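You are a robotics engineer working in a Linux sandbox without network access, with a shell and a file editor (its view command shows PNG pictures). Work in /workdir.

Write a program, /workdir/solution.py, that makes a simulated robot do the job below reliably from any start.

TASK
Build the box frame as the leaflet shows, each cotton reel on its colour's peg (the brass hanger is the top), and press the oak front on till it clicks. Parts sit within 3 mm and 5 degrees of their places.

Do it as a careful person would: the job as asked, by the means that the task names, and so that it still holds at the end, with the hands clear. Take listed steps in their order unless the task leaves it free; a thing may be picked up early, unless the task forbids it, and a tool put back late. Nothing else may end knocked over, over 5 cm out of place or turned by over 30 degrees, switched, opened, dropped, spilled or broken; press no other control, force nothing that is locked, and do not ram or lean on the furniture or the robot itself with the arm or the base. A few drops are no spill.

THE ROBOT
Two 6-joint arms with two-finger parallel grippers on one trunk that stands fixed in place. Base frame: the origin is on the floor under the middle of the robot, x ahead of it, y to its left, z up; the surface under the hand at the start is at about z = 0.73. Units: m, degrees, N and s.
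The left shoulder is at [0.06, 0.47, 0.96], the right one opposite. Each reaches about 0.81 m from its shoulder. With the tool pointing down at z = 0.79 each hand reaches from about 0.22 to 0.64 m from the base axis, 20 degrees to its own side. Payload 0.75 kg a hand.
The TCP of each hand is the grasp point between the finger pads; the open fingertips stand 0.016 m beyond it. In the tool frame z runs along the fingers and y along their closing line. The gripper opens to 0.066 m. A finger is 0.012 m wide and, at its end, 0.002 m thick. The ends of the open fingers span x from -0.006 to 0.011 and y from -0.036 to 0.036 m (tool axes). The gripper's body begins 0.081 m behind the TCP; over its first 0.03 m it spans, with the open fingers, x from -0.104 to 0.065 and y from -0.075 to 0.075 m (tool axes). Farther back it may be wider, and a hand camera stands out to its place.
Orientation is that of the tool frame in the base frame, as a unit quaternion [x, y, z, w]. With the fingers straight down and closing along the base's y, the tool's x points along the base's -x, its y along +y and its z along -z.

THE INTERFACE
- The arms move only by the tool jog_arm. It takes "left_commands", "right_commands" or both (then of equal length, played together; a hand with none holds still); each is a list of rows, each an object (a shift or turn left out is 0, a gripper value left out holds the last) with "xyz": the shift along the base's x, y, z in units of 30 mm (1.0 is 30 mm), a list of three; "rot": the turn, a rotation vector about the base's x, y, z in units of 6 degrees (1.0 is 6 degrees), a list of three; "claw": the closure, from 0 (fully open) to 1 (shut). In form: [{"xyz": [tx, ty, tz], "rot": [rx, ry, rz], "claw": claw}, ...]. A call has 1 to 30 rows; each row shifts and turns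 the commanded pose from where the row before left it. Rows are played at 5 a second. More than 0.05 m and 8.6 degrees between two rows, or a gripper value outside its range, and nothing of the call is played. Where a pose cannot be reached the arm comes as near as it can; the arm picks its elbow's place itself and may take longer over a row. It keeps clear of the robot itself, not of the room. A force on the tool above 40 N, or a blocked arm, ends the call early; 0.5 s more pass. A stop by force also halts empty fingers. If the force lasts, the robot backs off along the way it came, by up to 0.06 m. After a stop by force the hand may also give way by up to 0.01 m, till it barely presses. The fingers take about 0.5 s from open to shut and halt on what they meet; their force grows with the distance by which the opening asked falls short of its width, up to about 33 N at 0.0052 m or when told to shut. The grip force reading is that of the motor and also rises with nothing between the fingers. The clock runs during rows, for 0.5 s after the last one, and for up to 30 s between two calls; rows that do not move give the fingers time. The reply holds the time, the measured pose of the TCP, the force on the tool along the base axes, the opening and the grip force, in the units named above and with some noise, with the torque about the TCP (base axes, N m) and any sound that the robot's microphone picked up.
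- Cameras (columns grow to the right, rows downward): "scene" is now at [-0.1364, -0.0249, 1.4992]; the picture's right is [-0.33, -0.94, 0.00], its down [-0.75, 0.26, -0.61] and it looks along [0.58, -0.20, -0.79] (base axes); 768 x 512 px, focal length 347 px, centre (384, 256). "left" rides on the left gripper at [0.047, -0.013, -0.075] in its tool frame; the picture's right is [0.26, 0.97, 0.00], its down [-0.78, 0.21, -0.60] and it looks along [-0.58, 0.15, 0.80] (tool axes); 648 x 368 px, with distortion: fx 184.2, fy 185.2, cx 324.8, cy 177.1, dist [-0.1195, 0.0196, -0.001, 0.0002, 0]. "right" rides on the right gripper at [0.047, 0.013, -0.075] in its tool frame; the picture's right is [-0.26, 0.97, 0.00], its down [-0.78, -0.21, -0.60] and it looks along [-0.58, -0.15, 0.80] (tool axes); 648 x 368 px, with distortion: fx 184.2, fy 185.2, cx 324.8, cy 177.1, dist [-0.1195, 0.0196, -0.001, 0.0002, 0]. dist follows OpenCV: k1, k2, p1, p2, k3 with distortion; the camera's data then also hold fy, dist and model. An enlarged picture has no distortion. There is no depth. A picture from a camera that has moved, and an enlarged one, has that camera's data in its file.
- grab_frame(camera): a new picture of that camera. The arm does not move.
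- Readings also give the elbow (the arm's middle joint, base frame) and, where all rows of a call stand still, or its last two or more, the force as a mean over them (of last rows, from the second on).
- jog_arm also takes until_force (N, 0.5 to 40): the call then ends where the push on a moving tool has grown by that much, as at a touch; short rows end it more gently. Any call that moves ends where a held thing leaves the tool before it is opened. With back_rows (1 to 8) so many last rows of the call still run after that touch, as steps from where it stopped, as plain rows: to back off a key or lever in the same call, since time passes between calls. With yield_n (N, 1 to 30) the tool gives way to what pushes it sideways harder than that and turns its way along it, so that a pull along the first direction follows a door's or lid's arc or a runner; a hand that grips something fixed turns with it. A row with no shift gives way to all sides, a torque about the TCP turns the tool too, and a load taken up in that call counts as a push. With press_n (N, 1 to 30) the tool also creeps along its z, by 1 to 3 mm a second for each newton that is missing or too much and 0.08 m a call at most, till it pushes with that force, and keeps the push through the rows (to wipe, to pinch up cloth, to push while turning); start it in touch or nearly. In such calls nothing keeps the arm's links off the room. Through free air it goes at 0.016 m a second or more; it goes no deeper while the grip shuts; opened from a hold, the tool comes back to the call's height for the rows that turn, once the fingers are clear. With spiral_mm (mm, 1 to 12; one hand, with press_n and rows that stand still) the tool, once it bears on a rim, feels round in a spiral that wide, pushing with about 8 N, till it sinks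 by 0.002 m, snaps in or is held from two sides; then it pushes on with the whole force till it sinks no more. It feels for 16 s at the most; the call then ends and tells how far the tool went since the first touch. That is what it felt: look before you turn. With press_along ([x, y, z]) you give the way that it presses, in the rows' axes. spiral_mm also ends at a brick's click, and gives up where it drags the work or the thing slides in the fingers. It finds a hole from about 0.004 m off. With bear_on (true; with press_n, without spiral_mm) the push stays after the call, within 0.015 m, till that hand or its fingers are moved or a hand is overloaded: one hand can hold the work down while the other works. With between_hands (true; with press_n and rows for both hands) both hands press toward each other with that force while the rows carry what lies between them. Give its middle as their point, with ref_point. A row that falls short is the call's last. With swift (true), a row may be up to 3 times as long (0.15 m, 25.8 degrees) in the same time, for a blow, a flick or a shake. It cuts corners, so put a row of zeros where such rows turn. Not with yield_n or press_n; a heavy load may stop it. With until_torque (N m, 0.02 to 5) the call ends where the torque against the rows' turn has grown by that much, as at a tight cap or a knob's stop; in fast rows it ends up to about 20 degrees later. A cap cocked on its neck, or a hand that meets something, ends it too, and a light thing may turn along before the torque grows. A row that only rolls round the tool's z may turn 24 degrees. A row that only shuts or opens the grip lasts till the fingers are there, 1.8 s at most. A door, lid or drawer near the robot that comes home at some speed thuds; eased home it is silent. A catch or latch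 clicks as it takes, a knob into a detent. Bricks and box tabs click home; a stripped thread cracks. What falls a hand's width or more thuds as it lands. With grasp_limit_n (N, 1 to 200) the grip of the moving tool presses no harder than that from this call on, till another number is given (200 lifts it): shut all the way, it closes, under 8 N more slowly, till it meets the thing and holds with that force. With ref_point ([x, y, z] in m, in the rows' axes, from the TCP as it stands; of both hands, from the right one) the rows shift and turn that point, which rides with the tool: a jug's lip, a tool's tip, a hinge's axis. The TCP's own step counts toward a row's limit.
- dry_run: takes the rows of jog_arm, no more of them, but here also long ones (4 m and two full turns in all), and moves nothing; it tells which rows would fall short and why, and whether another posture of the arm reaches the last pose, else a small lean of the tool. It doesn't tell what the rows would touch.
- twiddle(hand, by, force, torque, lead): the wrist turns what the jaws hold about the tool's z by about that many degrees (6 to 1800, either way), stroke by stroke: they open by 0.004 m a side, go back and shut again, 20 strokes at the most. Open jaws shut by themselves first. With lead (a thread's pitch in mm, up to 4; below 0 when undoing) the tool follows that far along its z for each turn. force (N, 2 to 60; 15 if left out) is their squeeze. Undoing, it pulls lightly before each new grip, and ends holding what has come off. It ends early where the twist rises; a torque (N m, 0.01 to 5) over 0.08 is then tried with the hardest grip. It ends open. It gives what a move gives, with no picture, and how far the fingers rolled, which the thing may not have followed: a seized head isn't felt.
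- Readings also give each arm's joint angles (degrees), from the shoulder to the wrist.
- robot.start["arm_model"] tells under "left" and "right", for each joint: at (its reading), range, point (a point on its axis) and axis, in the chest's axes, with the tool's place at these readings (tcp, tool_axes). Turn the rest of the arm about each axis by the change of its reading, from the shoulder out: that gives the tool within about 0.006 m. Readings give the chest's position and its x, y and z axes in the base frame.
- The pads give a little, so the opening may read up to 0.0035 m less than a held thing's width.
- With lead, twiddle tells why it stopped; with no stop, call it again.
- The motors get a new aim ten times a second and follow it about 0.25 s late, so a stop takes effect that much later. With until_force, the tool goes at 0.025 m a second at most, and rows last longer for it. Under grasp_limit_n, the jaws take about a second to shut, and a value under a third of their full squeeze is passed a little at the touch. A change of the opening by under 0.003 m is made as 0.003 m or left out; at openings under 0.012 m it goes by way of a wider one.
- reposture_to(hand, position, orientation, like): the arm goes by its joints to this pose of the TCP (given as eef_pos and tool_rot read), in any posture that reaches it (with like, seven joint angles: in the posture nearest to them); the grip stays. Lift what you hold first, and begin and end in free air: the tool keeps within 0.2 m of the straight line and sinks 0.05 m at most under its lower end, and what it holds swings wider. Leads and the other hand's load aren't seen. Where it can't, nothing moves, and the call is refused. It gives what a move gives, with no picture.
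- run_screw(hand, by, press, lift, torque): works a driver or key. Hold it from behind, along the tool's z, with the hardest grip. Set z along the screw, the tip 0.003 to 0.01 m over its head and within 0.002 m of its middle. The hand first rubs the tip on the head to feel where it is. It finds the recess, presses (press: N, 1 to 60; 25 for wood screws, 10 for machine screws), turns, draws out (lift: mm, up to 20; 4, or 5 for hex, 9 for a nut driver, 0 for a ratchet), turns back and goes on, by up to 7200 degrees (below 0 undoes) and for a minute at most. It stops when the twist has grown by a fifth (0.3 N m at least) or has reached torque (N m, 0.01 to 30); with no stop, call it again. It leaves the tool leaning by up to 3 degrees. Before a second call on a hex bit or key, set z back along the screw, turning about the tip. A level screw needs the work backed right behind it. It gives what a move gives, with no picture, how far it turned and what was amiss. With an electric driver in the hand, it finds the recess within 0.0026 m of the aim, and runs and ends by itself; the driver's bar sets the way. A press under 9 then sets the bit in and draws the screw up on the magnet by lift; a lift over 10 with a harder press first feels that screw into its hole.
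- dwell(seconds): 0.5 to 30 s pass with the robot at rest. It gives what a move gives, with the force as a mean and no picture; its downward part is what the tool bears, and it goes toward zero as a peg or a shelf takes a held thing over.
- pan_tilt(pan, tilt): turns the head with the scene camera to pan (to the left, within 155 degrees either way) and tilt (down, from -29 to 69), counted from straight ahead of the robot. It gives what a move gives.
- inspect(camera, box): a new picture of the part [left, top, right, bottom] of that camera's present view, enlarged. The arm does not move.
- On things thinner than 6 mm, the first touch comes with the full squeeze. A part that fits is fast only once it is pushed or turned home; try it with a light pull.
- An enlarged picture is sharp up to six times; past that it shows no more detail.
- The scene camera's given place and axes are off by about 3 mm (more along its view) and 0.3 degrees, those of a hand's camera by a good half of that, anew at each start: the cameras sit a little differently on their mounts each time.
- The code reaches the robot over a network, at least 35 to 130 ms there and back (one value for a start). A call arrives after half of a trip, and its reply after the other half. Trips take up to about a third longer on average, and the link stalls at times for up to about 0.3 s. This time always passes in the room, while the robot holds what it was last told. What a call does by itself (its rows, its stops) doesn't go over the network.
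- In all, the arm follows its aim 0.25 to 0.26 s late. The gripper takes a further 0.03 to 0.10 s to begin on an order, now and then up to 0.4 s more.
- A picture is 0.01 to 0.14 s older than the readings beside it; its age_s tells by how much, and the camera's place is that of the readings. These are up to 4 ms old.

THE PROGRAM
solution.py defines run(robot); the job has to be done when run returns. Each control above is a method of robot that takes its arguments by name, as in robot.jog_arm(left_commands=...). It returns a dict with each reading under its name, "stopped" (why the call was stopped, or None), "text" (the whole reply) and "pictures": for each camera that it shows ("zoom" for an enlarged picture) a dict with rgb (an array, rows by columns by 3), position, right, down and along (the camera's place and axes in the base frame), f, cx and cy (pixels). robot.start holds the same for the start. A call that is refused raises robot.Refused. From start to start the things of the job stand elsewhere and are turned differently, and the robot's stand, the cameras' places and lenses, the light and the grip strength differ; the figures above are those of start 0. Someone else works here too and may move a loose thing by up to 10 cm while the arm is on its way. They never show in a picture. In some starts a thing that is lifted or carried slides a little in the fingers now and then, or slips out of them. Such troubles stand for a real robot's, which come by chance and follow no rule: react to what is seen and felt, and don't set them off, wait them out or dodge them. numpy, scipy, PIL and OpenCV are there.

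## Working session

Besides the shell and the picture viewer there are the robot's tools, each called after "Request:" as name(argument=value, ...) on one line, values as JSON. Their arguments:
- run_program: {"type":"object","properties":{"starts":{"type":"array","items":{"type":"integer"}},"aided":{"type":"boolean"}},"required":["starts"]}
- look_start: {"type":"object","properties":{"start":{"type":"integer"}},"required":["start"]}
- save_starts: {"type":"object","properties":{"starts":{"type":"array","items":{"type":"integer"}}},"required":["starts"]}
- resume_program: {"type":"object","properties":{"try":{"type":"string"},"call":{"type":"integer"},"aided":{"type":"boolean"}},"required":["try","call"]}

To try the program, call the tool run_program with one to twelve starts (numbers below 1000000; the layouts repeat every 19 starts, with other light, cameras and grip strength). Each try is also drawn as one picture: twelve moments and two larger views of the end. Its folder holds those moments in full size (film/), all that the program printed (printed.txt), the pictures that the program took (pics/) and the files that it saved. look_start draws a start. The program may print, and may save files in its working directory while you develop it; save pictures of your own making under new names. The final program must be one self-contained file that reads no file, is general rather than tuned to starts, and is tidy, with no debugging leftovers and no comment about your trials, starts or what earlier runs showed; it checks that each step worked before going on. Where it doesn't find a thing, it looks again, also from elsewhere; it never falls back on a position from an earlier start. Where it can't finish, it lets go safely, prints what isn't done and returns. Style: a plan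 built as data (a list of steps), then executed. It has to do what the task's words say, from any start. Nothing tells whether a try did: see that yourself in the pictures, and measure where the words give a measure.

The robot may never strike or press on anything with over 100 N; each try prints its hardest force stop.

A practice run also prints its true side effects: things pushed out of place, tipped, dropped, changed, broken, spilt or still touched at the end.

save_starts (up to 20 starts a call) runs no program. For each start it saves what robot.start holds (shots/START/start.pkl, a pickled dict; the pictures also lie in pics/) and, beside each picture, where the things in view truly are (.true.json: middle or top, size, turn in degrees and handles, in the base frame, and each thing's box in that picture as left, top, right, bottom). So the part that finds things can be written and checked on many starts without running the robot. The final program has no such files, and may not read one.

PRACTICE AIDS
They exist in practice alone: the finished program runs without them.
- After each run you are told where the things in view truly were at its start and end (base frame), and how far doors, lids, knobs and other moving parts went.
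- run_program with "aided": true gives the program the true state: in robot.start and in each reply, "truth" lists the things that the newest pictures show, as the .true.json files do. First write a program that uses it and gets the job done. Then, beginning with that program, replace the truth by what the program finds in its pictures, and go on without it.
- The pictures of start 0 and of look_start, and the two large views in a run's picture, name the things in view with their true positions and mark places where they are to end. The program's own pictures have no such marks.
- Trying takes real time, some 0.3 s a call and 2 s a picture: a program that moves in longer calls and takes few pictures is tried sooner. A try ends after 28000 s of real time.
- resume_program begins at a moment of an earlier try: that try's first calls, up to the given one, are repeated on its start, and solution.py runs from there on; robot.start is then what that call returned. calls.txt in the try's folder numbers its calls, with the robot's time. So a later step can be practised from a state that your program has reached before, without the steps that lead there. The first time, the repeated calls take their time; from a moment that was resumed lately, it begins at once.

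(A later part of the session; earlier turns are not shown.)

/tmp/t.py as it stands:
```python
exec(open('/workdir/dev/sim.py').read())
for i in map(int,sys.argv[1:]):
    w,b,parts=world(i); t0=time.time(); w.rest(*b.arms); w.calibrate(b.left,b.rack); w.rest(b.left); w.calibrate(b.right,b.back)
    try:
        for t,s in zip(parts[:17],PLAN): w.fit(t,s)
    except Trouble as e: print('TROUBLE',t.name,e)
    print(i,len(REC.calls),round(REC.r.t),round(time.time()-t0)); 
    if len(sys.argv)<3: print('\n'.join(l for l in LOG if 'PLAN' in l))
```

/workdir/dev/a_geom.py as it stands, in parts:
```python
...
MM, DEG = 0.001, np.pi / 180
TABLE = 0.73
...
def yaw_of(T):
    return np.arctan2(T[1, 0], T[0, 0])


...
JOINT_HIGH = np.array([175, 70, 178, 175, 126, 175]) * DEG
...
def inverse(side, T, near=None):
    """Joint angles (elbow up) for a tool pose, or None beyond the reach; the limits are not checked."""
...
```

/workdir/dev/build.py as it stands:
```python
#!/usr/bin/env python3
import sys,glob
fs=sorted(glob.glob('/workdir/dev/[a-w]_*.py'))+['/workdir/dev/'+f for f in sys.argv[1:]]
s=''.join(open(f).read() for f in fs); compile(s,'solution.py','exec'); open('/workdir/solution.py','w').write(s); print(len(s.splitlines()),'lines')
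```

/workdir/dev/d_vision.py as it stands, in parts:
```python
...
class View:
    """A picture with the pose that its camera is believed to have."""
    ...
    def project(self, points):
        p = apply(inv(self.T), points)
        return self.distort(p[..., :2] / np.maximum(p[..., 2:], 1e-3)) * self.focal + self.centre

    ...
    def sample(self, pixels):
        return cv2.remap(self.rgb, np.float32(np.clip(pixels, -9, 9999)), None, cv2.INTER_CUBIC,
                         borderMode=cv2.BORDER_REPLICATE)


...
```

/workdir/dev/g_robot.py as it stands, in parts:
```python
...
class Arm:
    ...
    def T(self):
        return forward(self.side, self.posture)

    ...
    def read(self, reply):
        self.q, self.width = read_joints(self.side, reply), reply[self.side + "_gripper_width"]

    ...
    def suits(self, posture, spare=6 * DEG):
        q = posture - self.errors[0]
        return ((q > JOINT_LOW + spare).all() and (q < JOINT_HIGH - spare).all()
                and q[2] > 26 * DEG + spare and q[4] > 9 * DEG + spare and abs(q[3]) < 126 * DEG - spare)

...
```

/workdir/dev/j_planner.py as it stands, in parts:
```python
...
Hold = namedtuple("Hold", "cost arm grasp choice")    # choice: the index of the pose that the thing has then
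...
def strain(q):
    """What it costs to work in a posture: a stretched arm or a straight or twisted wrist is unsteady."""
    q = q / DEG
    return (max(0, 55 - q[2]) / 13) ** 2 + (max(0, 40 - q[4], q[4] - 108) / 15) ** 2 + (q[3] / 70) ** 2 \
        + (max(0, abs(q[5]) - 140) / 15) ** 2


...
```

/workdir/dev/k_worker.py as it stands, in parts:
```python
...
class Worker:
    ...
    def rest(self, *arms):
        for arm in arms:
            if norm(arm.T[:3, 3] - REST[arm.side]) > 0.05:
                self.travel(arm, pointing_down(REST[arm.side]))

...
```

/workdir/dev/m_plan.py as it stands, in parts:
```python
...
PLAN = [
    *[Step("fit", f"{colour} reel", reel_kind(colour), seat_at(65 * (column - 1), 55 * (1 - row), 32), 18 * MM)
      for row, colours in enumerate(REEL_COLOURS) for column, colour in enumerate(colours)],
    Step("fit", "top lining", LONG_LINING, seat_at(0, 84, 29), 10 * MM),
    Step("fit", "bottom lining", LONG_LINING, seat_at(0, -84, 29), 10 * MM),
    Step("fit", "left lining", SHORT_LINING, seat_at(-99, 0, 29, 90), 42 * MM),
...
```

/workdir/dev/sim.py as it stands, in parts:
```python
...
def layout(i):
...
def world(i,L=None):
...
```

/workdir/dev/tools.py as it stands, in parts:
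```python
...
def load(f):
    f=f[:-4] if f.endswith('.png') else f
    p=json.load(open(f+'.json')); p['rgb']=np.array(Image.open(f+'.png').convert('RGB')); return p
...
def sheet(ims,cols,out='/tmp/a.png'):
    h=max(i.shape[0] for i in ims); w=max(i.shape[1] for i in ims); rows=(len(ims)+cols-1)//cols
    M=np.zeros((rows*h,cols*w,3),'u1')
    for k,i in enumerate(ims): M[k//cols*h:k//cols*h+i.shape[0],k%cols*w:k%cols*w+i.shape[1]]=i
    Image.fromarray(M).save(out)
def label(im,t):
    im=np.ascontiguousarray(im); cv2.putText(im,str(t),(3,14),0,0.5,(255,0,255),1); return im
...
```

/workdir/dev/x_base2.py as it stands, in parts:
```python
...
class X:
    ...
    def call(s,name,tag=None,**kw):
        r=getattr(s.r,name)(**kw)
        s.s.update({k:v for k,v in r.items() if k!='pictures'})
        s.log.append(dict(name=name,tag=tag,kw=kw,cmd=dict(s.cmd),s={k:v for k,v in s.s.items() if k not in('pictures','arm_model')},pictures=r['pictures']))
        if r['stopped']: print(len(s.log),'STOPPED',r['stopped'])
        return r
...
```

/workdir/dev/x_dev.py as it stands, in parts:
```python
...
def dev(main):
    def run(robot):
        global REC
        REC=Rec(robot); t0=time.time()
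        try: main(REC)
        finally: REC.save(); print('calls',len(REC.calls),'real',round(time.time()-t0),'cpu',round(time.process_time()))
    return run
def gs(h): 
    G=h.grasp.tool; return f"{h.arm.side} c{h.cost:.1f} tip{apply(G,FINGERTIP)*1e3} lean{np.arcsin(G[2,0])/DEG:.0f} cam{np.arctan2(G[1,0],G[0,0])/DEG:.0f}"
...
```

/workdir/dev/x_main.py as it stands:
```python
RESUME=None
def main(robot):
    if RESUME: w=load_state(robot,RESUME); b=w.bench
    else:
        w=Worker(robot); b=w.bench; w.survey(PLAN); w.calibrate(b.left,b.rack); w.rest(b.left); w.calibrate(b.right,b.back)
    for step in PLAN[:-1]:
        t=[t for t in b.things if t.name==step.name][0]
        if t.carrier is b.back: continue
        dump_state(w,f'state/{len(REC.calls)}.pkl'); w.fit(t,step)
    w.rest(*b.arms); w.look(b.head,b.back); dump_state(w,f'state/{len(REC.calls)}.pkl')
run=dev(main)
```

```bash
cd /workdir; cat > /tmp/r.py <<'E'
exec(open('/workdir/dev/sim.py').read())
np.set_printoptions(precision=3)
for i in range(19):
    L=layout(i); print(i,*[f"{n[:5]} {L[n][0,3]:.3f} {L[n][1,3]:.3f} {yaw_of(L[n])/DEG:4.0f} |" for n in ('back','oak front','rack','leaflet')],round(L['wall'][1,3],3))
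np.set_printoptions(precision=0)
for i in (8,):
    w,b,parts=world(i); w.rest(*b.arms)
    t=parts[11]; T=b.back.T@PLAN[11].seat
    for g in t.kind.grasps[1::2]:
        q=inverse('right',T@g.tool)
        if q is not None and q[2]>35*DEG: print(gs(Hold(strain(q),b.right,g,0)),q/DEG)
E
python3 /tmp/r.py 2>&1 | tail -80
```

```text
0 back 0.345 -0.126  -94 | oak f 0.474 -0.414   85 | rack 0.435 0.195   -3 | leafl 0.643 0.021  -14 | -0.704
Traceback (most recent call last):
  File "/tmp/r.py", line 4, in <module>
    L=layout(i); print(i,*[f"{n[:5]} {L[n][0,3]:.3f} {L[n][1,3]:.3f} {yaw_of(L[n])/DEG:4.0f} |" for n in ('back','oak front','rack','leaflet')],round(L['wall'][1,3],3))
                                      ~^^^
KeyError: 'leaflet'
```

```bash
cd /workdir; sed -i "s/for n in ('back','oak front','rack','leaflet')\]/for n in ('back','oak front','rack','leaflet') if n in L]/" /tmp/r.py; python3 /tmp/r.py 2>&1 | tail -80; cat /tmp/sv.py; cat dev/x_survey.py
```

```text
0 back 0.345 -0.126  -94 | oak f 0.474 -0.414   85 | rack 0.435 0.195   -3 | leafl 0.643 0.021  -14 | -0.704
1 back 0.435 -0.050  -89 | oak f 0.574 -0.395   87 | rack 0.608 0.258  -12 | -0.654
2 back 0.473 -0.074   92 | oak f 0.567 -0.381   96 | rack 0.504 0.240   -5 | leafl 0.730 -0.018    4 | -0.652
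3 back 0.509 -0.052  -90 | oak f 0.575 -0.374   99 | rack 0.452 0.262   20 | leafl 0.706 0.044    3 | -0.652
4 back 0.450 -0.083  -88 | oak f 0.573 -0.365   88 | rack 0.533 0.258  -20 | leafl 0.742 -0.132  -10 | -0.664
5 back 0.421 -0.070  -87 | oak f 0.471 -0.360   92 | rack 0.409 0.247   15 | leafl 0.661 -0.167    3 | -0.656
6 back 0.432 -0.064  -86 | oak f 0.499 -0.340   88 | rack 0.419 0.236    6 | leafl 0.730 -0.060   -5 | -0.652
7 back 0.372 -0.119  -79 | oak f 0.466 -0.439   88 | rack 0.396 0.193  -10 | leafl 0.706 -0.144  -15 | -0.6
8 back 0.489 -0.094 -173 | oak f 0.521 -0.417  103 | rack 0.391 0.226   16 | leafl 0.699 0.017  -11 | -0.708
9 back 0.492 -0.048 -178 | oak f 0.568 -0.375   84 | rack 0.556 0.238  -19 | leafl 0.757 -0.040    2 | -0.654
10 back 0.403 -0.067  -89 | oak f 0.532 -0.365   88 | rack 0.393 0.251    3 | leafl 0.814 -0.120   35 | -0.654
11 back 0.445 -0.055 -180 | oak f 0.565 -0.348   96 | rack 0.432 0.225    9 | leafl 0.766 -0.084  -10 | -0.658
12 back 0.481 -0.064 -172 | oak f 0.560 -0.404   85 | rack 0.535 0.240  -10 | leafl 0.745 -0.150   -5 | -0.662
13 back 0.422 -0.135  -93 | oak f 0.480 -0.437   87 | rack 0.372 0.166    9 | leafl 0.672 -0.127   -2 | -0.706
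14 back 0.464 -0.076   96 | oak f 0.466 -0.357   88 | rack 0.422 0.258  -21 | leafl 0.670 -0.084   -5 | -0.65
15 back 0.430 -0.077  -95 | oak f 0.454 -0.384   93 | rack 0.339 0.244   -6 | leafl 0.647 -0.183    7 | -0.65
16 back 0.409 -0.083  -81 | oak f 0.483 -0.381   88 | rack 0.487 0.239  -19 | leafl 0.610 -0.084   30 | -0.65
17 back 0.464 -0.179  -97 | oak f 0.526 -0.486   89 | rack 0.494 0.125   -3 | leafl 0.666 -0.199   -2 | -0.748
18 back 0.372 -0.058 -179 | oak f 0.491 -0.373   96 | rack 0.456 0.265    6 | leafl 0.682 -0.156    0 | -0.658
right c2.3 tip[15.  0.  3.] lean50 cam180 [21. 72. 38. 54. 67. 83.]
right c2.4 tip[15.  0.  3.] lean-50 cam-0 [ 21.  71.  38.  54.  67. -96.]
right c1.5 tip[45.  0.  3.] lean50 cam180 [18. 69. 43. 54. 68. 79.]
right c1.6 tip[45.  0.  3.] lean40 cam180 [20. 68. 40. 43. 68. 88.]
right c1.8 tip[45.  0.  3.] lean-40 cam-0 [ 21.  68.  40.  42.  68. -91.]
right c1.5 tip[45.  0.  3.] lean-50 cam-0 [  18.   69.   43.   54.   68. -100.]
right c1.2 tip[60.  0.  3.] lean50 cam180 [16. 68. 45. 54. 68. 78.]
right c1.3 tip[60.  0.  3.] lean40 cam180 [19. 67. 43. 43. 68. 86.]
right c1.9 tip[60.  0.  3.] lean30 cam180 [22. 67. 38. 31. 70. 96.]
right c2.1 tip[60.  0.  3.] lean-30 cam-0 [ 22.  67.  37.  31.  70. -84.]
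right c1.3 tip[60.  0.  3.] lean-40 cam-0 [ 19.  66.  42.  43.  68. -93.]
right c1.3 tip[60.  0.  3.] lean-50 cam-0 [  17.   68.   44.   54.   68. -102.]
exec(open('/workdir/dev/tools.py').read()); exec(open('/workdir/dev/x_dev.py').read()); DRAW=False
_b=Chart.bears; DIST={}
def bears(self,sw,m):
    r=_b(self,sw,m); points,expected,_=sw; own = norm((expected - tints(np.log(COLOURS[m]))) * [0.6, 1, 1]) < 0.55
    if own.any():
        seen = cv2.remap(self.tints, np.float32(self.project(points[own]))[None], None, 1)[0]; DIST.setdefault(m,[]).append((self.likeness(sw)[0],np.median(seen - expected[own], 0)))
    return r
Chart.bears=bears
for d in surveys()[int(sys.argv[1])::2]:
    R=Replay(os.path.basename(d)); REC=Rec(R); w=Worker(REC); b=w.bench; i=int(d.split('start')[1])%19; t0=time.time(); DIST.clear()
    R.k=[c[0] for c in R.calls].index('pan_tilt'); w.rest=lambda *a:0; w.survey(PLAN); tr=truth(i); N={t.name:t for t in b.things}
    print(i,f'{time.time()-t0:.0f}s back',step_between(truth_box(tr[0]),b.back.T)[[0,1,5]]*U[[0,1,5]],'rack',step_between(truth_rack(tr),b.rack.T)[[0,1,5]]*U[[0,1,5]],'reels',max(norm(N[t['name'].replace('cotton ','')].T[:3,3]-t['centre']) for t in tr[9:]).round(4),'leaf',b.leaflet.T[:2,3]*1e3,'wall',b.wall.T[1,3].round(3))
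    pickle.dump({t.name:t.T for t in b.things if t.known and t.carrier is None},open(f'/workdir/dev/layouts/{i}.pkl','wb'))
    n=[k+1 for k,c in enumerate(R.calls) if c[0]=='inspect'][4]; v=View(R.reply(n)['pictures']['zoom']); Image.fromarray(label(draw(v,[v.project(apply(t.T,t.kind.body.probes)) for t in (b.leaflet,b.wall)],2),i)).resize((460,307),Image.LANCZOS).save(f'/tmp/lf{i}.png')
def main(robot):
    w=Worker(robot); b=w.bench; w.rest(*b.arms); b.aim_head(); b.charts(); b.charts(0.75,1.3)
run=dev(main)
```

```bash
cd /workdir; python3 - <<'E'
import pickle
s=pickle.load(open('shots/0/start.pkl','rb'))
m=s['arm_model']['right']
print(m)
f='dev/g_robot.py'; s=open(f).read()
s=s.replace("(q < JOINT_HIGH - spare).all()","(q < JOINT_HIGH - spare * np.array([1, 0.4, 1, 1, 1, 1])).all()")
open(f,'w').write(s)
f='dev/j_planner.py'; s=open(f).read()
s=s.replace("""        + (max(0, abs(q[5]) - 140) / 15) ** 2""","""        + (max(0, abs(q[5]) - 140) / 15) ** 2 + (max(0, q[1] - 62) / 4) ** 2""")
open(f,'w').write(s)
E
python3 /tmp/t.py 8 9 12; dev/build.py x_dev.py x_main.py
```

```text
{'at': [17.93, 13.9, 0.0, 87.41, -0.08, 79.45, 17.87], 'range': [[-175.0, 175.0], [-104.0, 70.0], [0.0, 0.0], [2.0, 178.0], [-175.0, 175.0], [-105.0, 126.0], [-175.0, 175.0]], 'point': [[0.06, -0.47, -0.048], [0.06, -0.47, 0.0], [0.06, -0.47, 0.0], [0.1836, -0.43, 0.2769], [0.3702, -0.3697, 0.2377], [0.4635, -0.3395, 0.218], [0.4622, -0.3401, 0.1133]], 'axis': [[0.0, 0.0, 1.0], [-0.3078, 0.9515, 0.0], [0.0, 0.0, 0.0], [-0.3078, 0.9515, 0.0], [0.933, 0.3018, -0.1962], [-0.3081, 0.9514, -0.0014], [-0.0123, -0.0055, -0.9999]], 'slides': [False, False, False, False, False, False, False], 'tcp': [0.4611, -0.3406, 0.0183], 'tool_axes': [[-0.9999, -0.0004, 0.0115], [-0.0005, 1.0, -0.0055], [-0.0115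, -0.0055, -0.9999]]}
8 286 765 11
TROUBLE left lining no grasp brings the left lining to its place
9 163 444 7
TROUBLE left lining no grasp brings the left lining to its place
12 163 442 7
1482 lines
```

```bash
cd /workdir; cat > /tmp/r.py <<'E'
exec(open('/workdir/dev/tools.py').read())
ims=[]
for i in range(19):
    v=View(pickle.load(open(f'/workdir/shots/{i}/start.pkl','rb'))['pictures']['scene'])
    y,x=np.meshgrid(np.arange(.55,-.85,-.003),np.arange(.85,.05,-.003))
    im=np.clip(v.sample(v.project(np.dstack([x,y,x*0+TABLE]))),0,255).astype('u1')
    for xx in (.2,.3): im[int((.85-xx)/.003),::6]=(255,0,255)
    ims.append(label(im,i))
sheet(ims,4)
E
python3 /tmp/r.py
```

```text
(no output)
```

View /tmp/a.png

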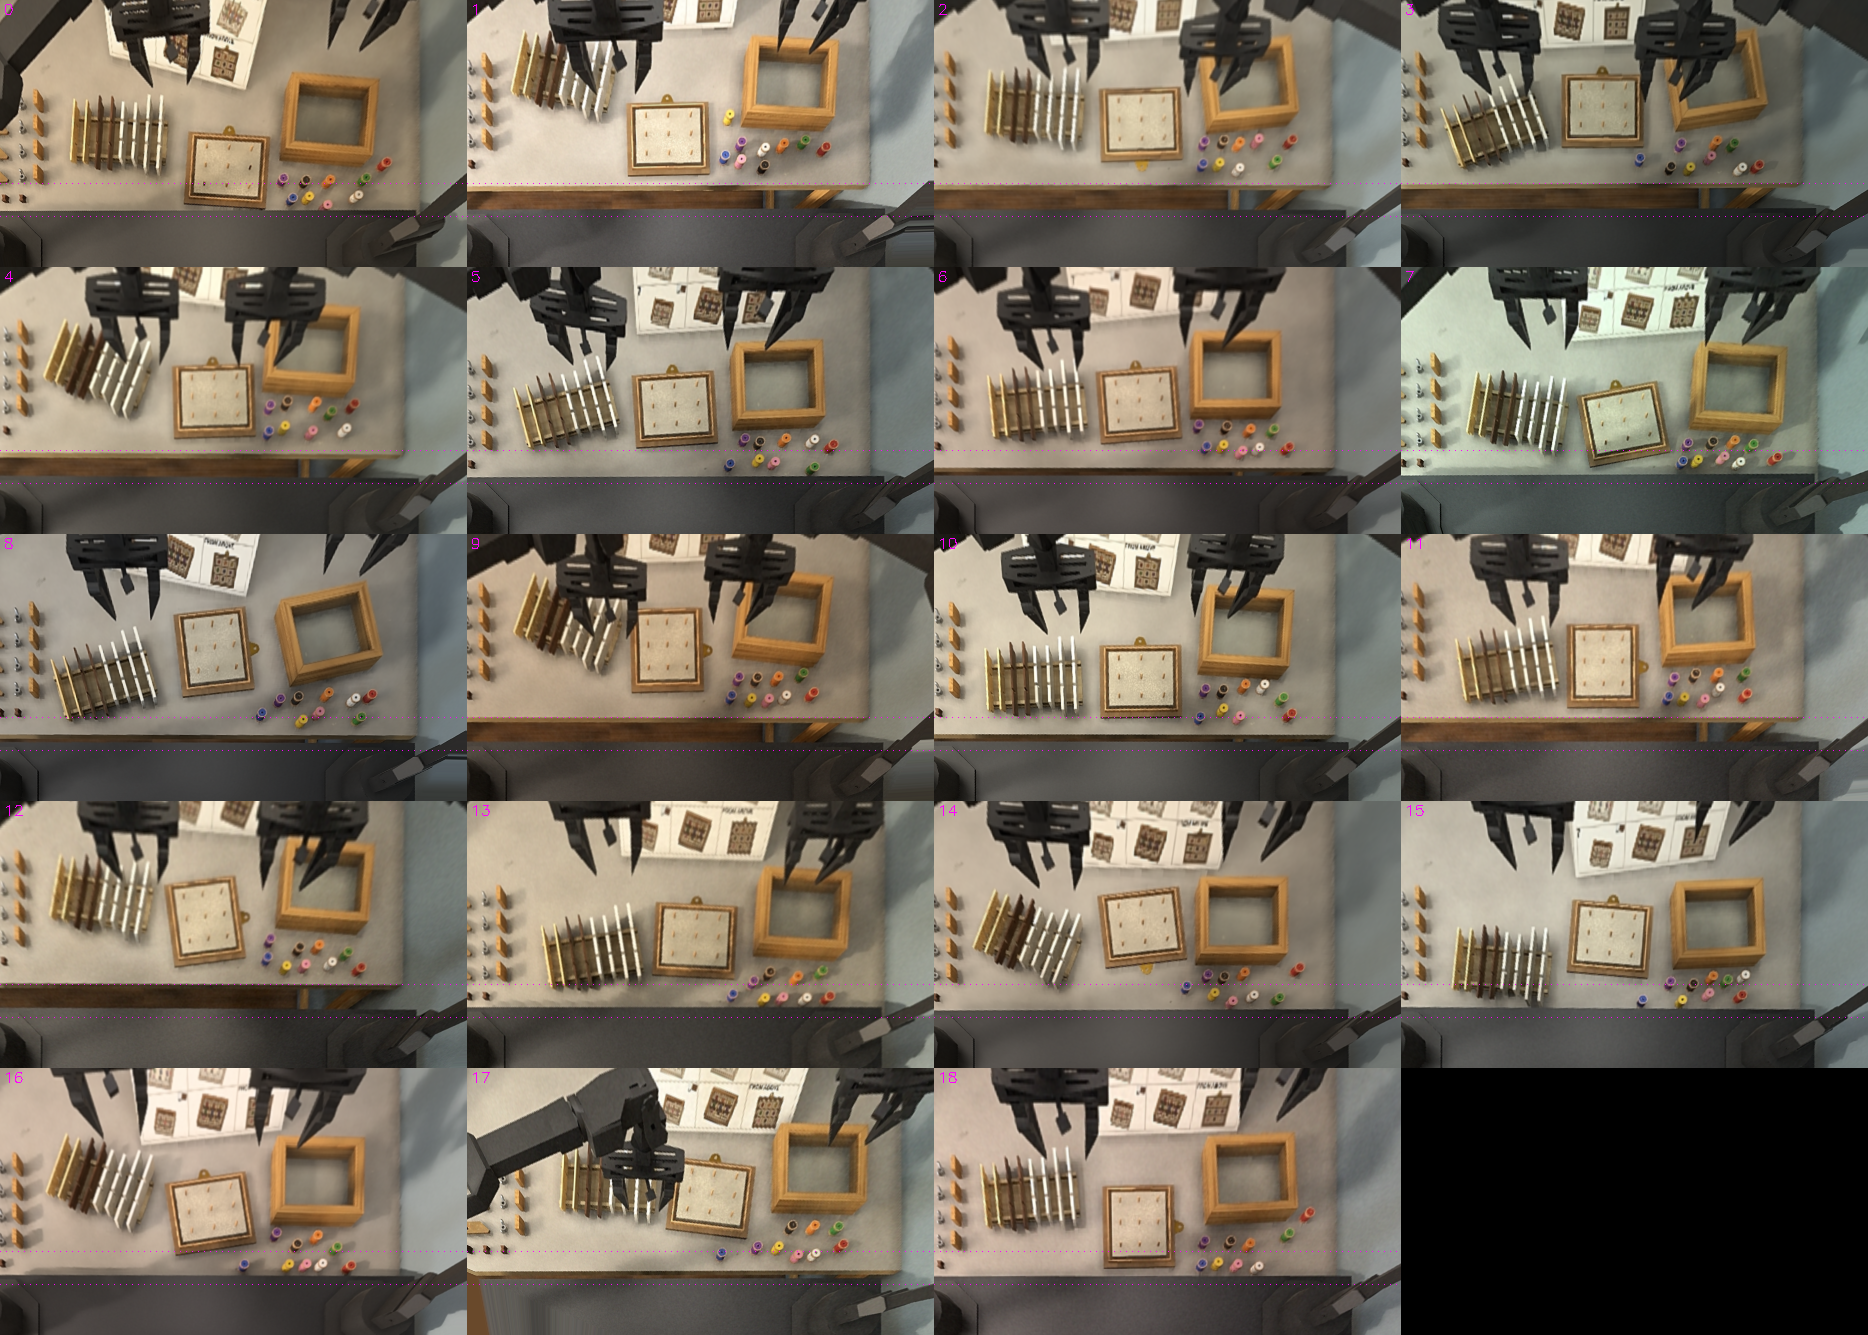

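```bash
cd /workdir; python3 - <<'E'
f='dev/x_dev.py'; s=open(f).read()
s=s.replace("""        try: main(REC)
""","""        try: main(REC)
        except Exception as e:
            import traceback; print('EXC',type(e).__name__,str(e)[:160],' '.join(f'{x.name}:{x.lineno}' for x in traceback.extract_tb(e.__traceback__)[1:]))
""")
open(f,'w').write(s)
f='dev/x_main.py'; s=open(f).read()
open(f,'w').write(s)
E
dev/build.py x_dev.py x_main.py; ls runs/021_start5/film
```

```text
1484 lines
00_0s.png
01_33s.png
02_60s.png
03_94s.png
04_122s.png
05_163s.png
06_218s.png
07_278s.png
08_345s.png
09_427s.png
10_533s.png
11_633s.png
```

Request:
run_program(starts=[57,39,40,41,46,51,53,55])

```text
start 57: the program ran to its end; ended at 383 s after 199 calls; force stops 0; side effects: none; picture: runs/022_start57/film.png
truly, at the start (base frame, m): box frame back middle [0.356, -0.127, 0.749], turned -94.0 degrees; long lining strip middle [0.426, 0.07, 0.757], turned -3.0 degrees; long lining strip middle [0.429, 0.106, 0.757], turned -3.0 degrees; short lining strip middle [0.431, 0.142, 0.757], turned -3.0 degrees; short lining strip middle [0.433, 0.178, 0.757], turned -3.0 degrees; long divider middle [0.435, 0.214, 0.752], turned -3.0 degrees; long divider middle [0.437, 0.249, 0.752], turned -3.0 degrees; short divider middle [0.439, 0.285, 0.752], turned -3.0 degrees; short divider middle [0.442, 0.321, 0.752], turned -3.0 degrees; red cotton reel middle [0.352, -0.586, 0.744], turned -100.0 degrees; orange cotton reel middle [0.302, -0.423, 0.744], turned -105.0 degrees; yellow cotton reel middle [0.254, -0.362, 0.744], turned -87.0 degrees; green cotton reel middle [0.307, -0.526, 0.744], turned -154.0 degrees; blue cotton reel middle [0.25, -0.314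, 0.744], turned -90.0 degrees; purple cotton reel middle [0.307, -0.288, 0.744], turned -14.0 degrees; pink cotton reel middle [0.229, -0.415, 0.744], turned -89.0 degrees
truly, at the end (base frame, m): box frame back middle [0.356, -0.127, 0.749], turned -94.0 degrees; long lining strip middle [0.426, 0.07, 0.757], turned -3.0 degrees; long lining strip middle [0.429, 0.106, 0.757], turned -3.0 degrees; short lining strip middle [0.431, 0.142, 0.757], turned -3.0 degrees; short lining strip middle [0.433, 0.178, 0.757], turned -3.0 degrees; long divider middle [0.435, 0.214, 0.752], turned -3.0 degrees; long divider middle [0.437, 0.249, 0.752], turned -3.0 degrees; short divider middle [0.439, 0.285, 0.752], turned -3.0 degrees; short divider middle [0.442, 0.321, 0.752], turned -3.0 degrees; red cotton reel middle [0.401, -0.064, 0.764], turned -144.0 degrees; orange cotton reel middle [0.396, -0.129, 0.764], turned -71.0 degrees; yellow cotton reel middle [0.392, -0.194, 0.764], turned -47.0 degrees; green cotton reel middle [0.346, -0.06, 0.764], turned -145.0 degrees; blue cotton reel middle [0.341, -0.126, 0.764], turned -57.0 degrees; purple cotton reel middle [0.337, -0.19, 0.764], turned 16.0 degrees; pink cotton reel middle [0.291, -0.057, 0.764], turned -32.0 degrees
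EXC Lost the white reel is not where it was main:1482 fit:1375 pick:1307 approach:1278
calls 199 real 337 cpu 45

start 39: the program ran to its end; ended at 835 s after 426 calls; force stops 0; side effects: rf across is still touched; picture: runs/022_start39/film.png
truly, at the start (base frame, m): box frame back middle [0.447, -0.05, 0.749], turned -89.0 degrees; long lining strip middle [0.582, 0.135, 0.757], turned -12.0 degrees; long lining strip middle [0.59, 0.17, 0.757], turned -12.0 degrees; short lining strip middle [0.597, 0.205, 0.757], turned -12.0 degrees; short lining strip middle [0.605, 0.24, 0.757], turned -12.0 degrees; long divider middle [0.612, 0.275, 0.752], turned -12.0 degrees; long divider middle [0.62, 0.31, 0.752], turned -12.0 degrees; short divider middle [0.628, 0.346, 0.752], turned -12.0 degrees; short divider middle [0.635, 0.381, 0.752], turned -12.0 degrees; red cotton reel middle [0.394, -0.506, 0.744], turned -55.0 degrees; orange cotton reel middle [0.404, -0.385, 0.744], turned -86.0 degrees; yellow cotton reel middle [0.489, -0.228, 0.744], turned -99.0 degrees; green cotton reel middle [0.413, -0.446, 0.744], turned -94.0 degrees; blue cotton reel middle [0.37, -0.215, 0.744], turned -85.0 degrees; purple cotton reel middle [0.409, -0.262, 0.744], turned 156.0 degrees; pink cotton reel middle [0.358, -0.261, 0.744], turned -102.0 degrees
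truly, at the end (base frame, m): box frame back middle [0.447, -0.05, 0.749], turned -89.0 degrees; long lining strip middle [0.516, -0.048, 0.761], turned -89.0 degrees; long lining strip middle [0.348, -0.051, 0.761], turned -89.0 degrees; short lining strip middle [0.431, 0.05, 0.761], turned 1.0 degrees; short lining strip middle [0.435, -0.149, 0.761], turned -179.0 degrees; long divider middle [0.46, -0.048, 0.766], turned -89.0 degrees; long divider middle [0.405, -0.049, 0.766], turned -89.0 degrees; short divider middle [0.432, -0.016, 0.766], turned 1.0 degrees; short divider middle [0.358, -0.001, 0.93], turned -60.0 degrees; red cotton reel middle [0.486, 0.017, 0.764], turned 67.0 degrees; orange cotton reel middle [0.488, -0.049, 0.764], turned 170.0 degrees; yellow cotton reel middle [0.489, -0.113, 0.764], turned 66.0 degrees; green cotton reel middle [0.431, 0.016, 0.764], turned -49.0 degrees; blue cotton reel middle [0.432, -0.049, 0.764], turned 129.0 degrees; purple cotton reel middle [0.433, -0.114, 0.764], turned -143.0 degrees; pink cotton reel middle [0.377, 0.015, 0.764], turned 65.0 degrees
EXC Lost the right short divider is not where it was main:1482 fit:1377 hand_over:1317 approach:1278
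calls 426 real 705 cpu 78

start 40: the program ran to its end; ended at 1000 s after 492 calls; force stops 0; side effects: none; picture: runs/022_start40/film.png
truly, at the start (base frame, m): box frame back middle [0.46, -0.077, 0.749], turned 92.0 degrees; long lining strip middle [0.497, 0.111, 0.757], turned -5.0 degrees; long lining strip middle [0.499, 0.147, 0.757], turned -5.0 degrees; short lining strip middle [0.502, 0.183, 0.757], turned -5.0 degrees; short lining strip middle [0.505, 0.219, 0.757], turned -5.0 degrees; long divider middle [0.508, 0.255, 0.752], turned -5.0 degrees; long divider middle [0.511, 0.291, 0.752], turned -5.0 degrees; short divider middle [0.514, 0.327, 0.752], turned -5.0 degrees; short divider middle [0.517, 0.363, 0.752], turned -5.0 degrees; red cotton reel middle [0.417, -0.517, 0.744], turned -123.0 degrees; orange cotton reel middle [0.409, -0.364, 0.744], turned -101.0 degrees; yellow cotton reel middle [0.349, -0.304, 0.744], turned -94.0 degrees; green cotton reel middle [0.357, -0.471, 0.744], turned -117.0 degrees; blue cotton reel middle [0.347, -0.256, 0.744], turned -108.0 degrees; purple cotton reel middle [0.41, -0.26, 0.744], turned -88.0 degrees; pink cotton reel middle [0.419, -0.418, 0.744], turned -82.0 degrees
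truly, at the end (base frame, m): box frame back middle [0.46, -0.077, 0.749], turned 92.0 degrees; long lining strip middle [0.389, -0.08, 0.761], turned -88.0 degrees; long lining strip middle [0.558, -0.074, 0.761], turned -88.0 degrees; short lining strip middle [0.477, -0.176, 0.761], turned -178.0 degrees; short lining strip middle [0.471, 0.022, 0.761], turned -178.0 degrees; long divider middle [0.446, -0.078, 0.766], turned -88.0 degrees; long divider middle [0.501, -0.076, 0.766], turned 92.0 degrees; short divider middle [0.474, -0.11, 0.766], turned 2.0 degrees; short divider middle [0.472, -0.044, 0.766], turned 2.0 degrees; red cotton reel middle [0.421, -0.143, 0.764], turned -124.0 degrees; orange cotton reel middle [0.419, -0.079, 0.764], turned -40.0 degrees; yellow cotton reel middle [0.417, -0.013, 0.764], turned 177.0 degrees; green cotton reel middle [0.476, -0.142, 0.764], turned -118.0 degrees; blue cotton reel middle [0.474, -0.077, 0.764], turned 44.0 degrees; purple cotton reel middle [0.472, -0.011, 0.764], turned 4.0 degrees; pink cotton reel middle [0.532, -0.14, 0.764], turned -51.0 degrees
calls 492 real 818 cpu 82

start 41: the program ran to its end; ended at 935 s after 454 calls; force stops 0; side effects: none; picture: runs/022_start41/film.png
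truly, at the start (base frame, m): box frame back middle [0.524, -0.053, 0.749], turned -90.0 degrees; long lining strip middle [0.497, 0.144, 0.757], turned 20.0 degrees; long lining strip middle [0.485, 0.178, 0.757], turned 20.0 degrees; short lining strip middle [0.473, 0.211, 0.757], turned 20.0 degrees; short lining strip middle [0.461, 0.245, 0.757], turned 20.0 degrees; long divider middle [0.449, 0.279, 0.752], turned 20.0 degrees; long divider middle [0.436, 0.313, 0.752], turned 20.0 degrees; short divider middle [0.424, 0.347, 0.752], turned 20.0 degrees; short divider middle [0.412, 0.381, 0.752], turned 20.0 degrees; red cotton reel middle [0.337, -0.507, 0.744], turned -113.0 degrees; orange cotton reel middle [0.408, -0.385, 0.744], turned -90.0 degrees; yellow cotton reel middle [0.331, -0.307, 0.744], turned -78.0 degrees; green cotton reel middle [0.4, -0.435, 0.744], turned -81.0 degrees; blue cotton reel middle [0.358, -0.161, 0.744], turned -144.0 degrees; purple cotton reel middle [0.401, -0.281, 0.744], turned -66.0 degrees; pink cotton reel middle [0.364, -0.368, 0.744], turned -89.0 degrees
truly, at the end (base frame, m): box frame back middle [0.525, -0.053, 0.749], turned -90.0 degrees; long lining strip middle [0.595, -0.052, 0.761], turned -90.0 degrees; long lining strip middle [0.426, -0.052, 0.761], turned -90.0 degrees; short lining strip middle [0.51, 0.047, 0.761], turned 180.0 degrees; short lining strip middle [0.51, -0.151, 0.761], turned 0.0 degrees; long divider middle [0.538, -0.052, 0.766], turned 90.0 degrees; long divider middle [0.483, -0.052, 0.766], turned 90.0 degrees; short divider middle [0.51, -0.02, 0.766], turned 180.0 degrees; short divider middle [0.51, -0.085, 0.766], turned 0.0 degrees; red cotton reel middle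 [0.566, 0.013, 0.764], turned 129.0 degrees; orange cotton reel middle [0.566, -0.052, 0.764], turned 0.0 degrees; yellow cotton reel middle [0.565, -0.118, 0.764], turned 161.0 degrees; green cotton reel middle [0.51, 0.013, 0.764], turned -142.0 degrees; blue cotton reel middle [0.51, -0.052, 0.764], turned -23.0 degrees; purple cotton reel middle [0.51, -0.118, 0.764], turned -8.0 degrees; pink cotton reel middle [0.455, 0.013, 0.764], turned -180.0 degrees
calls 454 real 791 cpu 88

start 46: the program ran to its end; ended at 842 s after 443 calls; force stops 0; side effects: rf along is still touched; picture: runs/022_start46/film.png
truly, at the start (base frame, m): box frame back middle [0.492, -0.109, 0.749], turned -173.0 degrees; long lining strip middle [0.429, 0.105, 0.757], turned 16.0 degrees; long lining strip middle [0.419, 0.139, 0.757], turned 16.0 degrees; short lining strip middle [0.409, 0.174, 0.757], turned 16.0 degrees; short lining strip middle [0.399, 0.209, 0.757], turned 16.0 degrees; long divider middle [0.389, 0.243, 0.752], turned 16.0 degrees; long divider middle [0.379, 0.278, 0.752], turned 16.0 degrees; short divider middle [0.369, 0.312, 0.752], turned 16.0 degrees; short divider middle [0.359, 0.347, 0.752], turned 16.0 degrees; red cotton reel middle [0.354, -0.549, 0.744], turned 50.0 degrees; orange cotton reel middle [0.358, -0.424, 0.744], turned 165.0 degrees; yellow cotton reel middle [0.28, -0.35, 0.744], turned -95.0 degrees; green cotton reel middle [0.288, -0.518, 0.744], turned -112.0 degrees; blue cotton reel middle [0.299, -0.231, 0.744], turned -121.0 degrees; purple cotton reel middle [0.341, -0.285, 0.744], turned -77.0 degrees; pink cotton reel middle [0.304, -0.398, 0.744], turned -80.0 degrees
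truly, at the end (base frame, m): box frame back middle [0.492, -0.108, 0.749], turned -173.0 degrees; long lining strip middle [0.5, -0.177, 0.761], turned 7.0 degrees; long lining strip middle [0.481, -0.01, 0.761], turned -173.0 degrees; short lining strip middle [0.588, -0.082, 0.761], turned 97.0 degrees; short lining strip middle [0.392, -0.106, 0.761], turned 97.0 degrees; long divider middle [0.489, -0.122, 0.775], turned 7.0 degrees; long divider middle [0.327, -0.085, 0.942], turned 140.0 degrees; short divider middle [0.368, 0.314, 0.752], turned 16.0 degrees; short divider middle [0.358, 0.349, 0.752], turned 16.0 degrees; red cotton reel middle [0.561, -0.14, 0.764], turned -45.0 degrees; orange cotton reel middle [0.497, -0.148, 0.764], turned 136.0 degrees; yellow cotton reel middle [0.432, -0.155, 0.764], turned -105.0 degrees; green cotton reel middle [0.555, -0.085, 0.764], turned 105.0 degrees; blue cotton reel middle [0.49, -0.093, 0.764], turned 104.0 degrees; purple cotton reel middle [0.426, -0.1, 0.764], turned -177.0 degrees; pink cotton reel middle [0.549, -0.031, 0.764], turned 30.0 degrees
EXC Lost the lower long divider is not where it was main:1482 fit:1377 hand_over:1317 approach:1278
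calls 443 real 718 cpu 73

start 51: the program ran to its end; ended at 942 s after 486 calls; force stops 0; side effects: none; picture: runs/022_start51/film.png
truly, at the start (base frame, m): box frame back middle [0.437, -0.135, 0.749], turned -93.0 degrees; long lining strip middle [0.395, 0.043, 0.757], turned 9.0 degrees; long lining strip middle [0.389, 0.078, 0.757], turned 9.0 degrees; short lining strip middle [0.384, 0.114, 0.757], turned 9.0 degrees; short lining strip middle [0.378, 0.149, 0.757], turned 9.0 degrees; long divider middle [0.372, 0.185, 0.752], turned 9.0 degrees; long divider middle [0.367, 0.22, 0.752], turned 9.0 degrees; short divider middle [0.361, 0.256, 0.752], turned 9.0 degrees; short divider middle [0.355, 0.292, 0.752], turned 9.0 degrees; red cotton reel middle [0.248, -0.522, 0.744], turned 137.0 degrees; orange cotton reel middle [0.306, -0.43, 0.744], turned -67.0 degrees; yellow cotton reel middle [0.243, -0.335, 0.744], turned -95.0 degrees; green cotton reel middle [0.322, -0.501, 0.744], turned -113.0 degrees; blue cotton reel middle [0.255, -0.242, 0.744], turned -104.0 degrees; purple cotton reel middle [0.293, -0.303, 0.744], turned 70.0 degrees; pink cotton reel middle [0.246, -0.387, 0.744], turned -122.0 degrees
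truly, at the end (base frame, m): box frame back middle [0.437, -0.135, 0.749], turned -93.0 degrees; long lining strip middle [0.507, -0.138, 0.761], turned 87.0 degrees; long lining strip middle [0.338, -0.129, 0.761], turned 87.0 degrees; short lining strip middle [0.427, -0.035, 0.761], turned 177.0 degrees; short lining strip middle [0.416, -0.233, 0.761], turned 177.0 degrees; long divider middle [0.449, -0.135, 0.766], turned -93.0 degrees; long divider middle [0.394, -0.132, 0.766], turned 87.0 degrees; short divider middle [0.423, -0.102, 0.766], turned 177.0 degrees; short divider middle [0.42, -0.166, 0.766], turned 177.0 degrees; red cotton reel middle [0.481, -0.072, 0.764], turned -11.0 degrees; orange cotton reel middle [0.478, -0.137, 0.764], turned -71.0 degrees; yellow cotton reel middle [0.474, -0.202, 0.764], turned -98.0 degrees; green cotton reel middle [0.425, -0.07, 0.764], turned -116.0 degrees; blue cotton reel middle [0.422, -0.134, 0.764], turned -92.0 degrees; purple cotton reel middle [0.419, -0.199, 0.764], turned 82.0 degrees; pink cotton reel middle [0.37, -0.066, 0.764], turned -142.0 degrees
calls 486 real 829 cpu 87

start 53: the program ran to its end; ended at 344 s after 175 calls; force stops 0; side effects: none; picture: runs/022_start53/film.png
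truly, at the start (base frame, m): box frame back middle [0.445, -0.079, 0.749], turned -94.0 degrees; long lining strip middle [0.327, 0.118, 0.757], turned -6.0 degrees; long lining strip middle [0.331, 0.154, 0.757], turned -6.0 degrees; short lining strip middle [0.334, 0.189, 0.757], turned -6.0 degrees; short lining strip middle [0.338, 0.225, 0.757], turned -6.0 degrees; long divider middle [0.341, 0.261, 0.752], turned -6.0 degrees; long divider middle [0.345, 0.297, 0.752], turned -6.0 degrees; short divider middle [0.349, 0.333, 0.752], turned -6.0 degrees; short divider middle [0.352, 0.368, 0.752], turned -6.0 degrees; red cotton reel middle [0.256, -0.462, 0.744], turned -82.0 degrees; orange cotton reel middle [0.311, -0.377, 0.744], turned -90.0 degrees; yellow cotton reel middle [0.241, -0.287, 0.744], turned -96.0 degrees; green cotton reel middle [0.301, -0.42, 0.744], turned -84.0 degrees; blue cotton reel middle [0.242, -0.172, 0.744], turned -83.0 degrees; purple cotton reel middle [0.294, -0.253, 0.744], turned -78.0 degrees; pink cotton reel middle [0.262, -0.367, 0.744], turned -96.0 degrees
truly, at the end (base frame, m): box frame back middle [0.445, -0.079, 0.749], turned -94.0 degrees; long lining strip middle [0.327, 0.118, 0.757], turned -6.0 degrees; long lining strip middle [0.331, 0.154, 0.757], turned -6.0 degrees; short lining strip middle [0.334, 0.189, 0.757], turned -6.0 degrees; short lining strip middle [0.338, 0.225, 0.757], turned -6.0 degrees; long divider middle [0.341, 0.261, 0.752], turned -6.0 degrees; long divider middle [0.345, 0.297, 0.752], turned -6.0 degrees; short divider middle [0.349, 0.333, 0.752], turned -6.0 degrees; short divider middle [0.352, 0.368, 0.752], turned -6.0 degrees; red cotton reel middle [0.49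, -0.018, 0.764], turned 109.0 degrees; orange cotton reel middle [0.485, -0.082, 0.764], turned -34.0 degrees; yellow cotton reel middle [0.48, -0.146, 0.764], turned -28.0 degrees; green cotton reel middle [0.435, -0.013, 0.764], turned -177.0 degrees; blue cotton reel middle [0.431, -0.077, 0.764], turned 109.0 degrees; purple cotton reel middle [0.425, -0.143, 0.764], turned -25.0 degrees; pink cotton reel middle [0.381, -0.008, 0.764], turned 81.0 degrees
EXC Lost the black reel is not where it was main:1482 fit:1375 pick:1307 approach:1278
calls 175 real 302 cpu 46

start 55: the program ran to its end; ended at 190 s after 88 calls; force stops 0; side effects: none; picture: runs/022_start55/film.png
truly, at the start (base frame, m): box frame back middle [0.475, -0.182, 0.749], turned -97.0 degrees; long lining strip middle [0.486, -0.002, 0.757], turned -3.0 degrees; long lining strip middle [0.488, 0.034, 0.757], turned -3.0 degrees; short lining strip middle [0.49, 0.07, 0.757], turned -3.0 degrees; short lining strip middle [0.492, 0.106, 0.757], turned -3.0 degrees; long divider middle [0.494, 0.142, 0.752], turned -3.0 degrees; long divider middle [0.496, 0.178, 0.752], turned -3.0 degrees; short divider middle [0.498, 0.214, 0.752], turned -3.0 degrees; short divider middle [0.5, 0.249, 0.752], turned -3.0 degrees; red cotton reel middle [0.312, -0.561, 0.744], turned 37.0 degrees; orange cotton reel middle [0.366, -0.479, 0.744], turned -131.0 degrees; yellow cotton reel middle [0.306, -0.374, 0.744], turned -81.0 degrees; green cotton reel middle [0.363, -0.548, 0.744], turned -90.0 degrees; blue cotton reel middle [0.288, -0.209, 0.744], turned 160.0 degrees; purple cotton reel middle [0.307, -0.313, 0.744], turned -105.0 degrees; pink cotton reel middle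 [0.282, -0.431, 0.744], turned -102.0 degrees
truly, at the end (base frame, m): box frame back middle [0.475, -0.182, 0.749], turned -97.0 degrees; long lining strip middle [0.486, -0.002, 0.757], turned -3.0 degrees; long lining strip middle [0.488, 0.034, 0.757], turned -3.0 degrees; short lining strip middle [0.49, 0.07, 0.757], turned -3.0 degrees; short lining strip middle [0.492, 0.106, 0.757], turned -3.0 degrees; long divider middle [0.494, 0.142, 0.752], turned -3.0 degrees; long divider middle [0.496, 0.178, 0.752], turned -3.0 degrees; short divider middle [0.498, 0.214, 0.752], turned -3.0 degrees; short divider middle [0.5, 0.249, 0.752], turned -3.0 degrees; red cotton reel middle [0.524, -0.122, 0.764], turned -135.0 degrees; orange cotton reel middle [0.516, -0.187, 0.764], turned -17.0 degrees; yellow cotton reel middle [0.507, -0.251, 0.764], turned -74.0 degrees; green cotton reel middle [0.312, -0.631, 0.744], turned -108.0 degrees; blue cotton reel middle [0.288, -0.209, 0.744], turned 160.0 degrees; purple cotton reel middle [0.307, -0.313, 0.744], turned -105.0 degrees; pink cotton reel middle [0.282, -0.431, 0.744], turned -102.0 degrees
EXC Lost the green reel is not where it was main:1482 fit:1375 pick:1307 approach:1278
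calls 88 real 195 cpu 35
```

```bash
cd /workdir; for s in 57 53 39 46; do echo == $s; tail -12 runs/022_start$s/log.txt | cut -c1-170; done; for s in 39 40 41 46 51; do echo == $s; grep -E "PLAN|LOWER|  >" runs/022_start$s/log.txt | awk '/PLAN/{printf "\n%s %s %s %s %s:", $1,$3,$4,$5,(/None/?"":"HO")} /LOWER/{printf " %s", $3} /  >/{print}' | grep -v "reel : [-0-9.]*$"; echo; done
```

```text
== 57
[189]    fit scene back  0.82 n614 [ 0.1 -0.   0.1 -0.  -0.   0. ] *
[189]    fit scene black reel  0.87 n27 [ 0.1 -0.2  0.1 -0.   0.   0. ] *
[190]    fit right back  0.91 n372 [-0.4  0.  -0.3  0.   0.   0. ] *
[190]    fit right black reel  0.80 n69 [ 0.  -0.   0.1  0.1  0.  -0. ] *
[190]    fit right black reel wide 0.81 n70 [-0.   0.   0.1  0.3  0.1 -0. ]
[191]   settled [ 0.2  0.5 -0.2  0.1  0.2  0.1]
[194]   LOWER 0.2 [-0.  -0.4  0.2  0.1 -0.   0. ] [-1.3, -3.1, 13.2]
[195]   grip right 38.8 0.0388
[196] PLAN white reel right c0.1 tip[ 0.  0. -3.] lean16 cam135 | None | right c0.0 tip[ 0.  0. -3.] lean16 cam135
[199]    fit right fingers  1.00 n135 [ 0. -0. -0. -0. -0.  0.] *
[199]    fit right white reel  0.00 n0 [0. 0. 0. 0. 0. 0.]
[199]    fit right white reel wide 0.00 n0 [0. 0. 0. 0. 0. 0.]
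== 53
[162]    fit scene back wide 0.76 n323 [ 0.  -0.1  0.  -0.  -0.  -0. ]
[162]    fit scene pink reel  0.00 n0 [0. 0. 0. 0. 0. 0.]
[162]    fit scene pink reel wide 0.00 n0 [0. 0. 0. 0. 0. 0.]
[163]    fit right back  1.00 n221 [-0.3 -0.8 -0.5 -0.2  0.  -0.1] *
[163]    fit right pink reel  0.95 n59 [0. 0. 0. 0. 0. 0.] *
[166]   settled [-0.5  0.4 -0.7  0.1 -0.1 -0. ]
[170]   LOWER 1.1 [ 0.5  0.5  1.1  0.2 -0.4 -0.1] [-3.2, -5.7, 13.8]
[171]   grip right 44.4 0.0444
[172] PLAN black reel right c0.2 tip[ 0.  0. -3.] lean8 cam180 | None | right c0.0 tip[ 0.  0. -3.] lean8 cam180
[175]    fit right fingers  0.98 n125 [-0.1  0.  -0.   0.  -0.  -0. ] *
[175]    fit right black reel  0.00 n0 [0. 0. 0. 0. 0. 0.]
[175]    fit right black reel wide 0.00 n0 [0. 0. 0. 0. 0. 0.]
== 39
[415]   settled [-0.5  0.4 -0.2 -0.  -0.   0.2]
[418]   grip left 0.0 0.0042
[421]    fit scene right short divider  0.72 n100 [-0.2  0.1 -0.1  0.1 -0.4 -0. ] *
[421]    fit scene right short divider wide 0.72 n99 [-0.2  0.2 -0.1  0.1 -0.5 -0. ]
[422]    fit left right short divider  0.83 n16 [ 0.2 -0.   0.3 -0.1  0.  -0. ] *
[424]    fit right fingers  0.72 n92 [-0.   0.1  0.  -0.   0.   0. ] *
[424]    fit right right short divider  0.50 n47 [ 1.2  0.1 -0.9 -0.1  0.2 -0. ] *
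[424]    fit right right short divider wide 0.49 n44 [ 0.9  0.7  1.  -0.4  0.5 -0.1]
[425]   settled [-1.   1.1  0.1 -0.3  0.2 -0.1]
[426]    fit right fingers  0.69 n88 [ 0.   0.1  0.  -0.  -0.   0. ] *
[426]    fit right right short divider  0.44 n46 [-0.6  0.7 -1.1  0.1  0.2  0.1]
[426]    fit right right short divider wide 0.43 n45 [-0.7  0.9 -0.2  0.5  0.7  0.1]
== 46
[431]   settled [ 0.1  0.1 -0.3  0.1  0.1 -0. ]
[434]   grip left 0.0 0.0039
[438]    fit scene lower long divider  0.60 n79 [ 0.1 -0.3 -4.8  1.7  1.4 -0.7]
[438]    fit scene lower long divider wide 0.89 n114 [ 0.8  0.4 -7.2  3.2  3.   0. ] *
[439]    fit left lower long divider  0.64 n50 [-0.3 -0.1 -1.4 -0.2  0.2  0. ] *
[439]    fit left lower long divider wide 0.65 n49 [-0.8  0.1 -2.2  0.5  1.3 -0.1]
[441]    fit right fingers  0.93 n112 [ 0.  0.  0. -0. -0.  0.] *
[441]    fit right lower long divider  0.89 n106 [-0.6 -0.7 -6.8 -0.8  0.9  0.2] *
[442]   settled [ 1.4  0.7 -0.7 -0.1  0.3 -0. ]
[443]    fit right fingers  0.94 n115 [ 0.  0.  0. -0. -0.  0.] *
[443]    fit right lower long divider  0.46 n70 [-0.3  0.   1.7  0.1 -0.2 -0. ]
[443]    fit right lower long divider wide 0.53 n83 [ -1.2  -5.5 -18.8   3.6  11.1  -1.1]
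== 39

[23] red reel right : 0.7
[44] orange reel right : 0.8
[68] yellow reel right : 0.3
[92] green reel right : 0.2
[116] blue reel right : 0.4
[137] purple reel right : 0.8
[156] pink reel right : 16.0 0.9
[191] black reel right : 0.7
[213] white reel right : 2.0
[236] top lining left : 0.2
[259] bottom lining left : -0.5
[277] left lining left : 0.6
[298] right lining left HO: -1.2
[334] upper long divider : -0.3
[359] lower long divider : -0.3
[385] left short divider : -0.2
[411] right short divider HO:

== 40

[23] red reel right : 0.1
[46] orange reel right : 0.8
[66] yellow reel right : 0.6
[88] green reel right : -0.6
[107] blue reel right : 0.8
[132] purple reel right : 0.7
[154] pink reel right : 1.4
[173] black reel right : 0.8
[196] white reel right : 1.3
[219] top lining left : -0.5
[244] bottom lining left HO: -0.1
[280] left lining left HO: -2.4
[321] right lining left : 0.7
[353] upper long divider : -0.3
[375] lower long divider HO: -1.6
[413] left short divider HO: -1.1
[449] right short divider HO: -1.0

== 41

[23] red reel right : 0.7
[46] orange reel right : 0.4
[65] yellow reel right : 0.2
[86] green reel right : 0.2
[109] blue reel right : 0.8
[130] purple reel right : 0.7
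[150] pink reel right : 0.7
[172] black reel right : 0.1
[191] white reel right : 0.7
[213] top lining left HO: -0.0
[250] bottom lining left : 0.4
[271] left lining left : 0.3
[296] right lining left HO: -1.3
[331] upper long divider HO: 0.1
[366] lower long divider : -0.5
[389] left short divider : -0.5
[414] right short divider HO: 0.6

== 46

[23] red reel right : 0.9
[45] orange reel right : 0.6
[68] yellow reel right : 0.7
[90] green reel right : 0.7
[115] blue reel right : 3.9 1.2
[147] purple reel right : 0.4
[169] pink reel right : 1.6
[194] black reel right : 0.8
[213] white reel right : 0.7
[239] top lining right : -0.7
[260] bottom lining left : 2.5 1.3
[293] left lining left HO: 0.7
[333] right lining left : -0.5
[361] upper long divider HO: 4.9 3.2 2.2
[425] lower long divider HO:

== 51

[23] red reel right : 0.7
[48] orange reel right : 1.1
[72] yellow reel right : 0.8
[90] green reel right : 0.6
[111] blue reel right : 0.5
[134] purple reel right : 0.4
[160] pink reel right : 0.9
[182] black reel right : 0.8
[204] white reel right : 1.5
[225] top lining right : 0.6
[244] bottom lining left : -0.2
[269] left lining left : -0.0
[293] right lining left HO: -0.3
[330] upper long divider HO: 6.7 -0.9
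[378] lower long divider : -0.9
[406] left short divider HO: 0.0
[443] right short divider HO: 2.5
```

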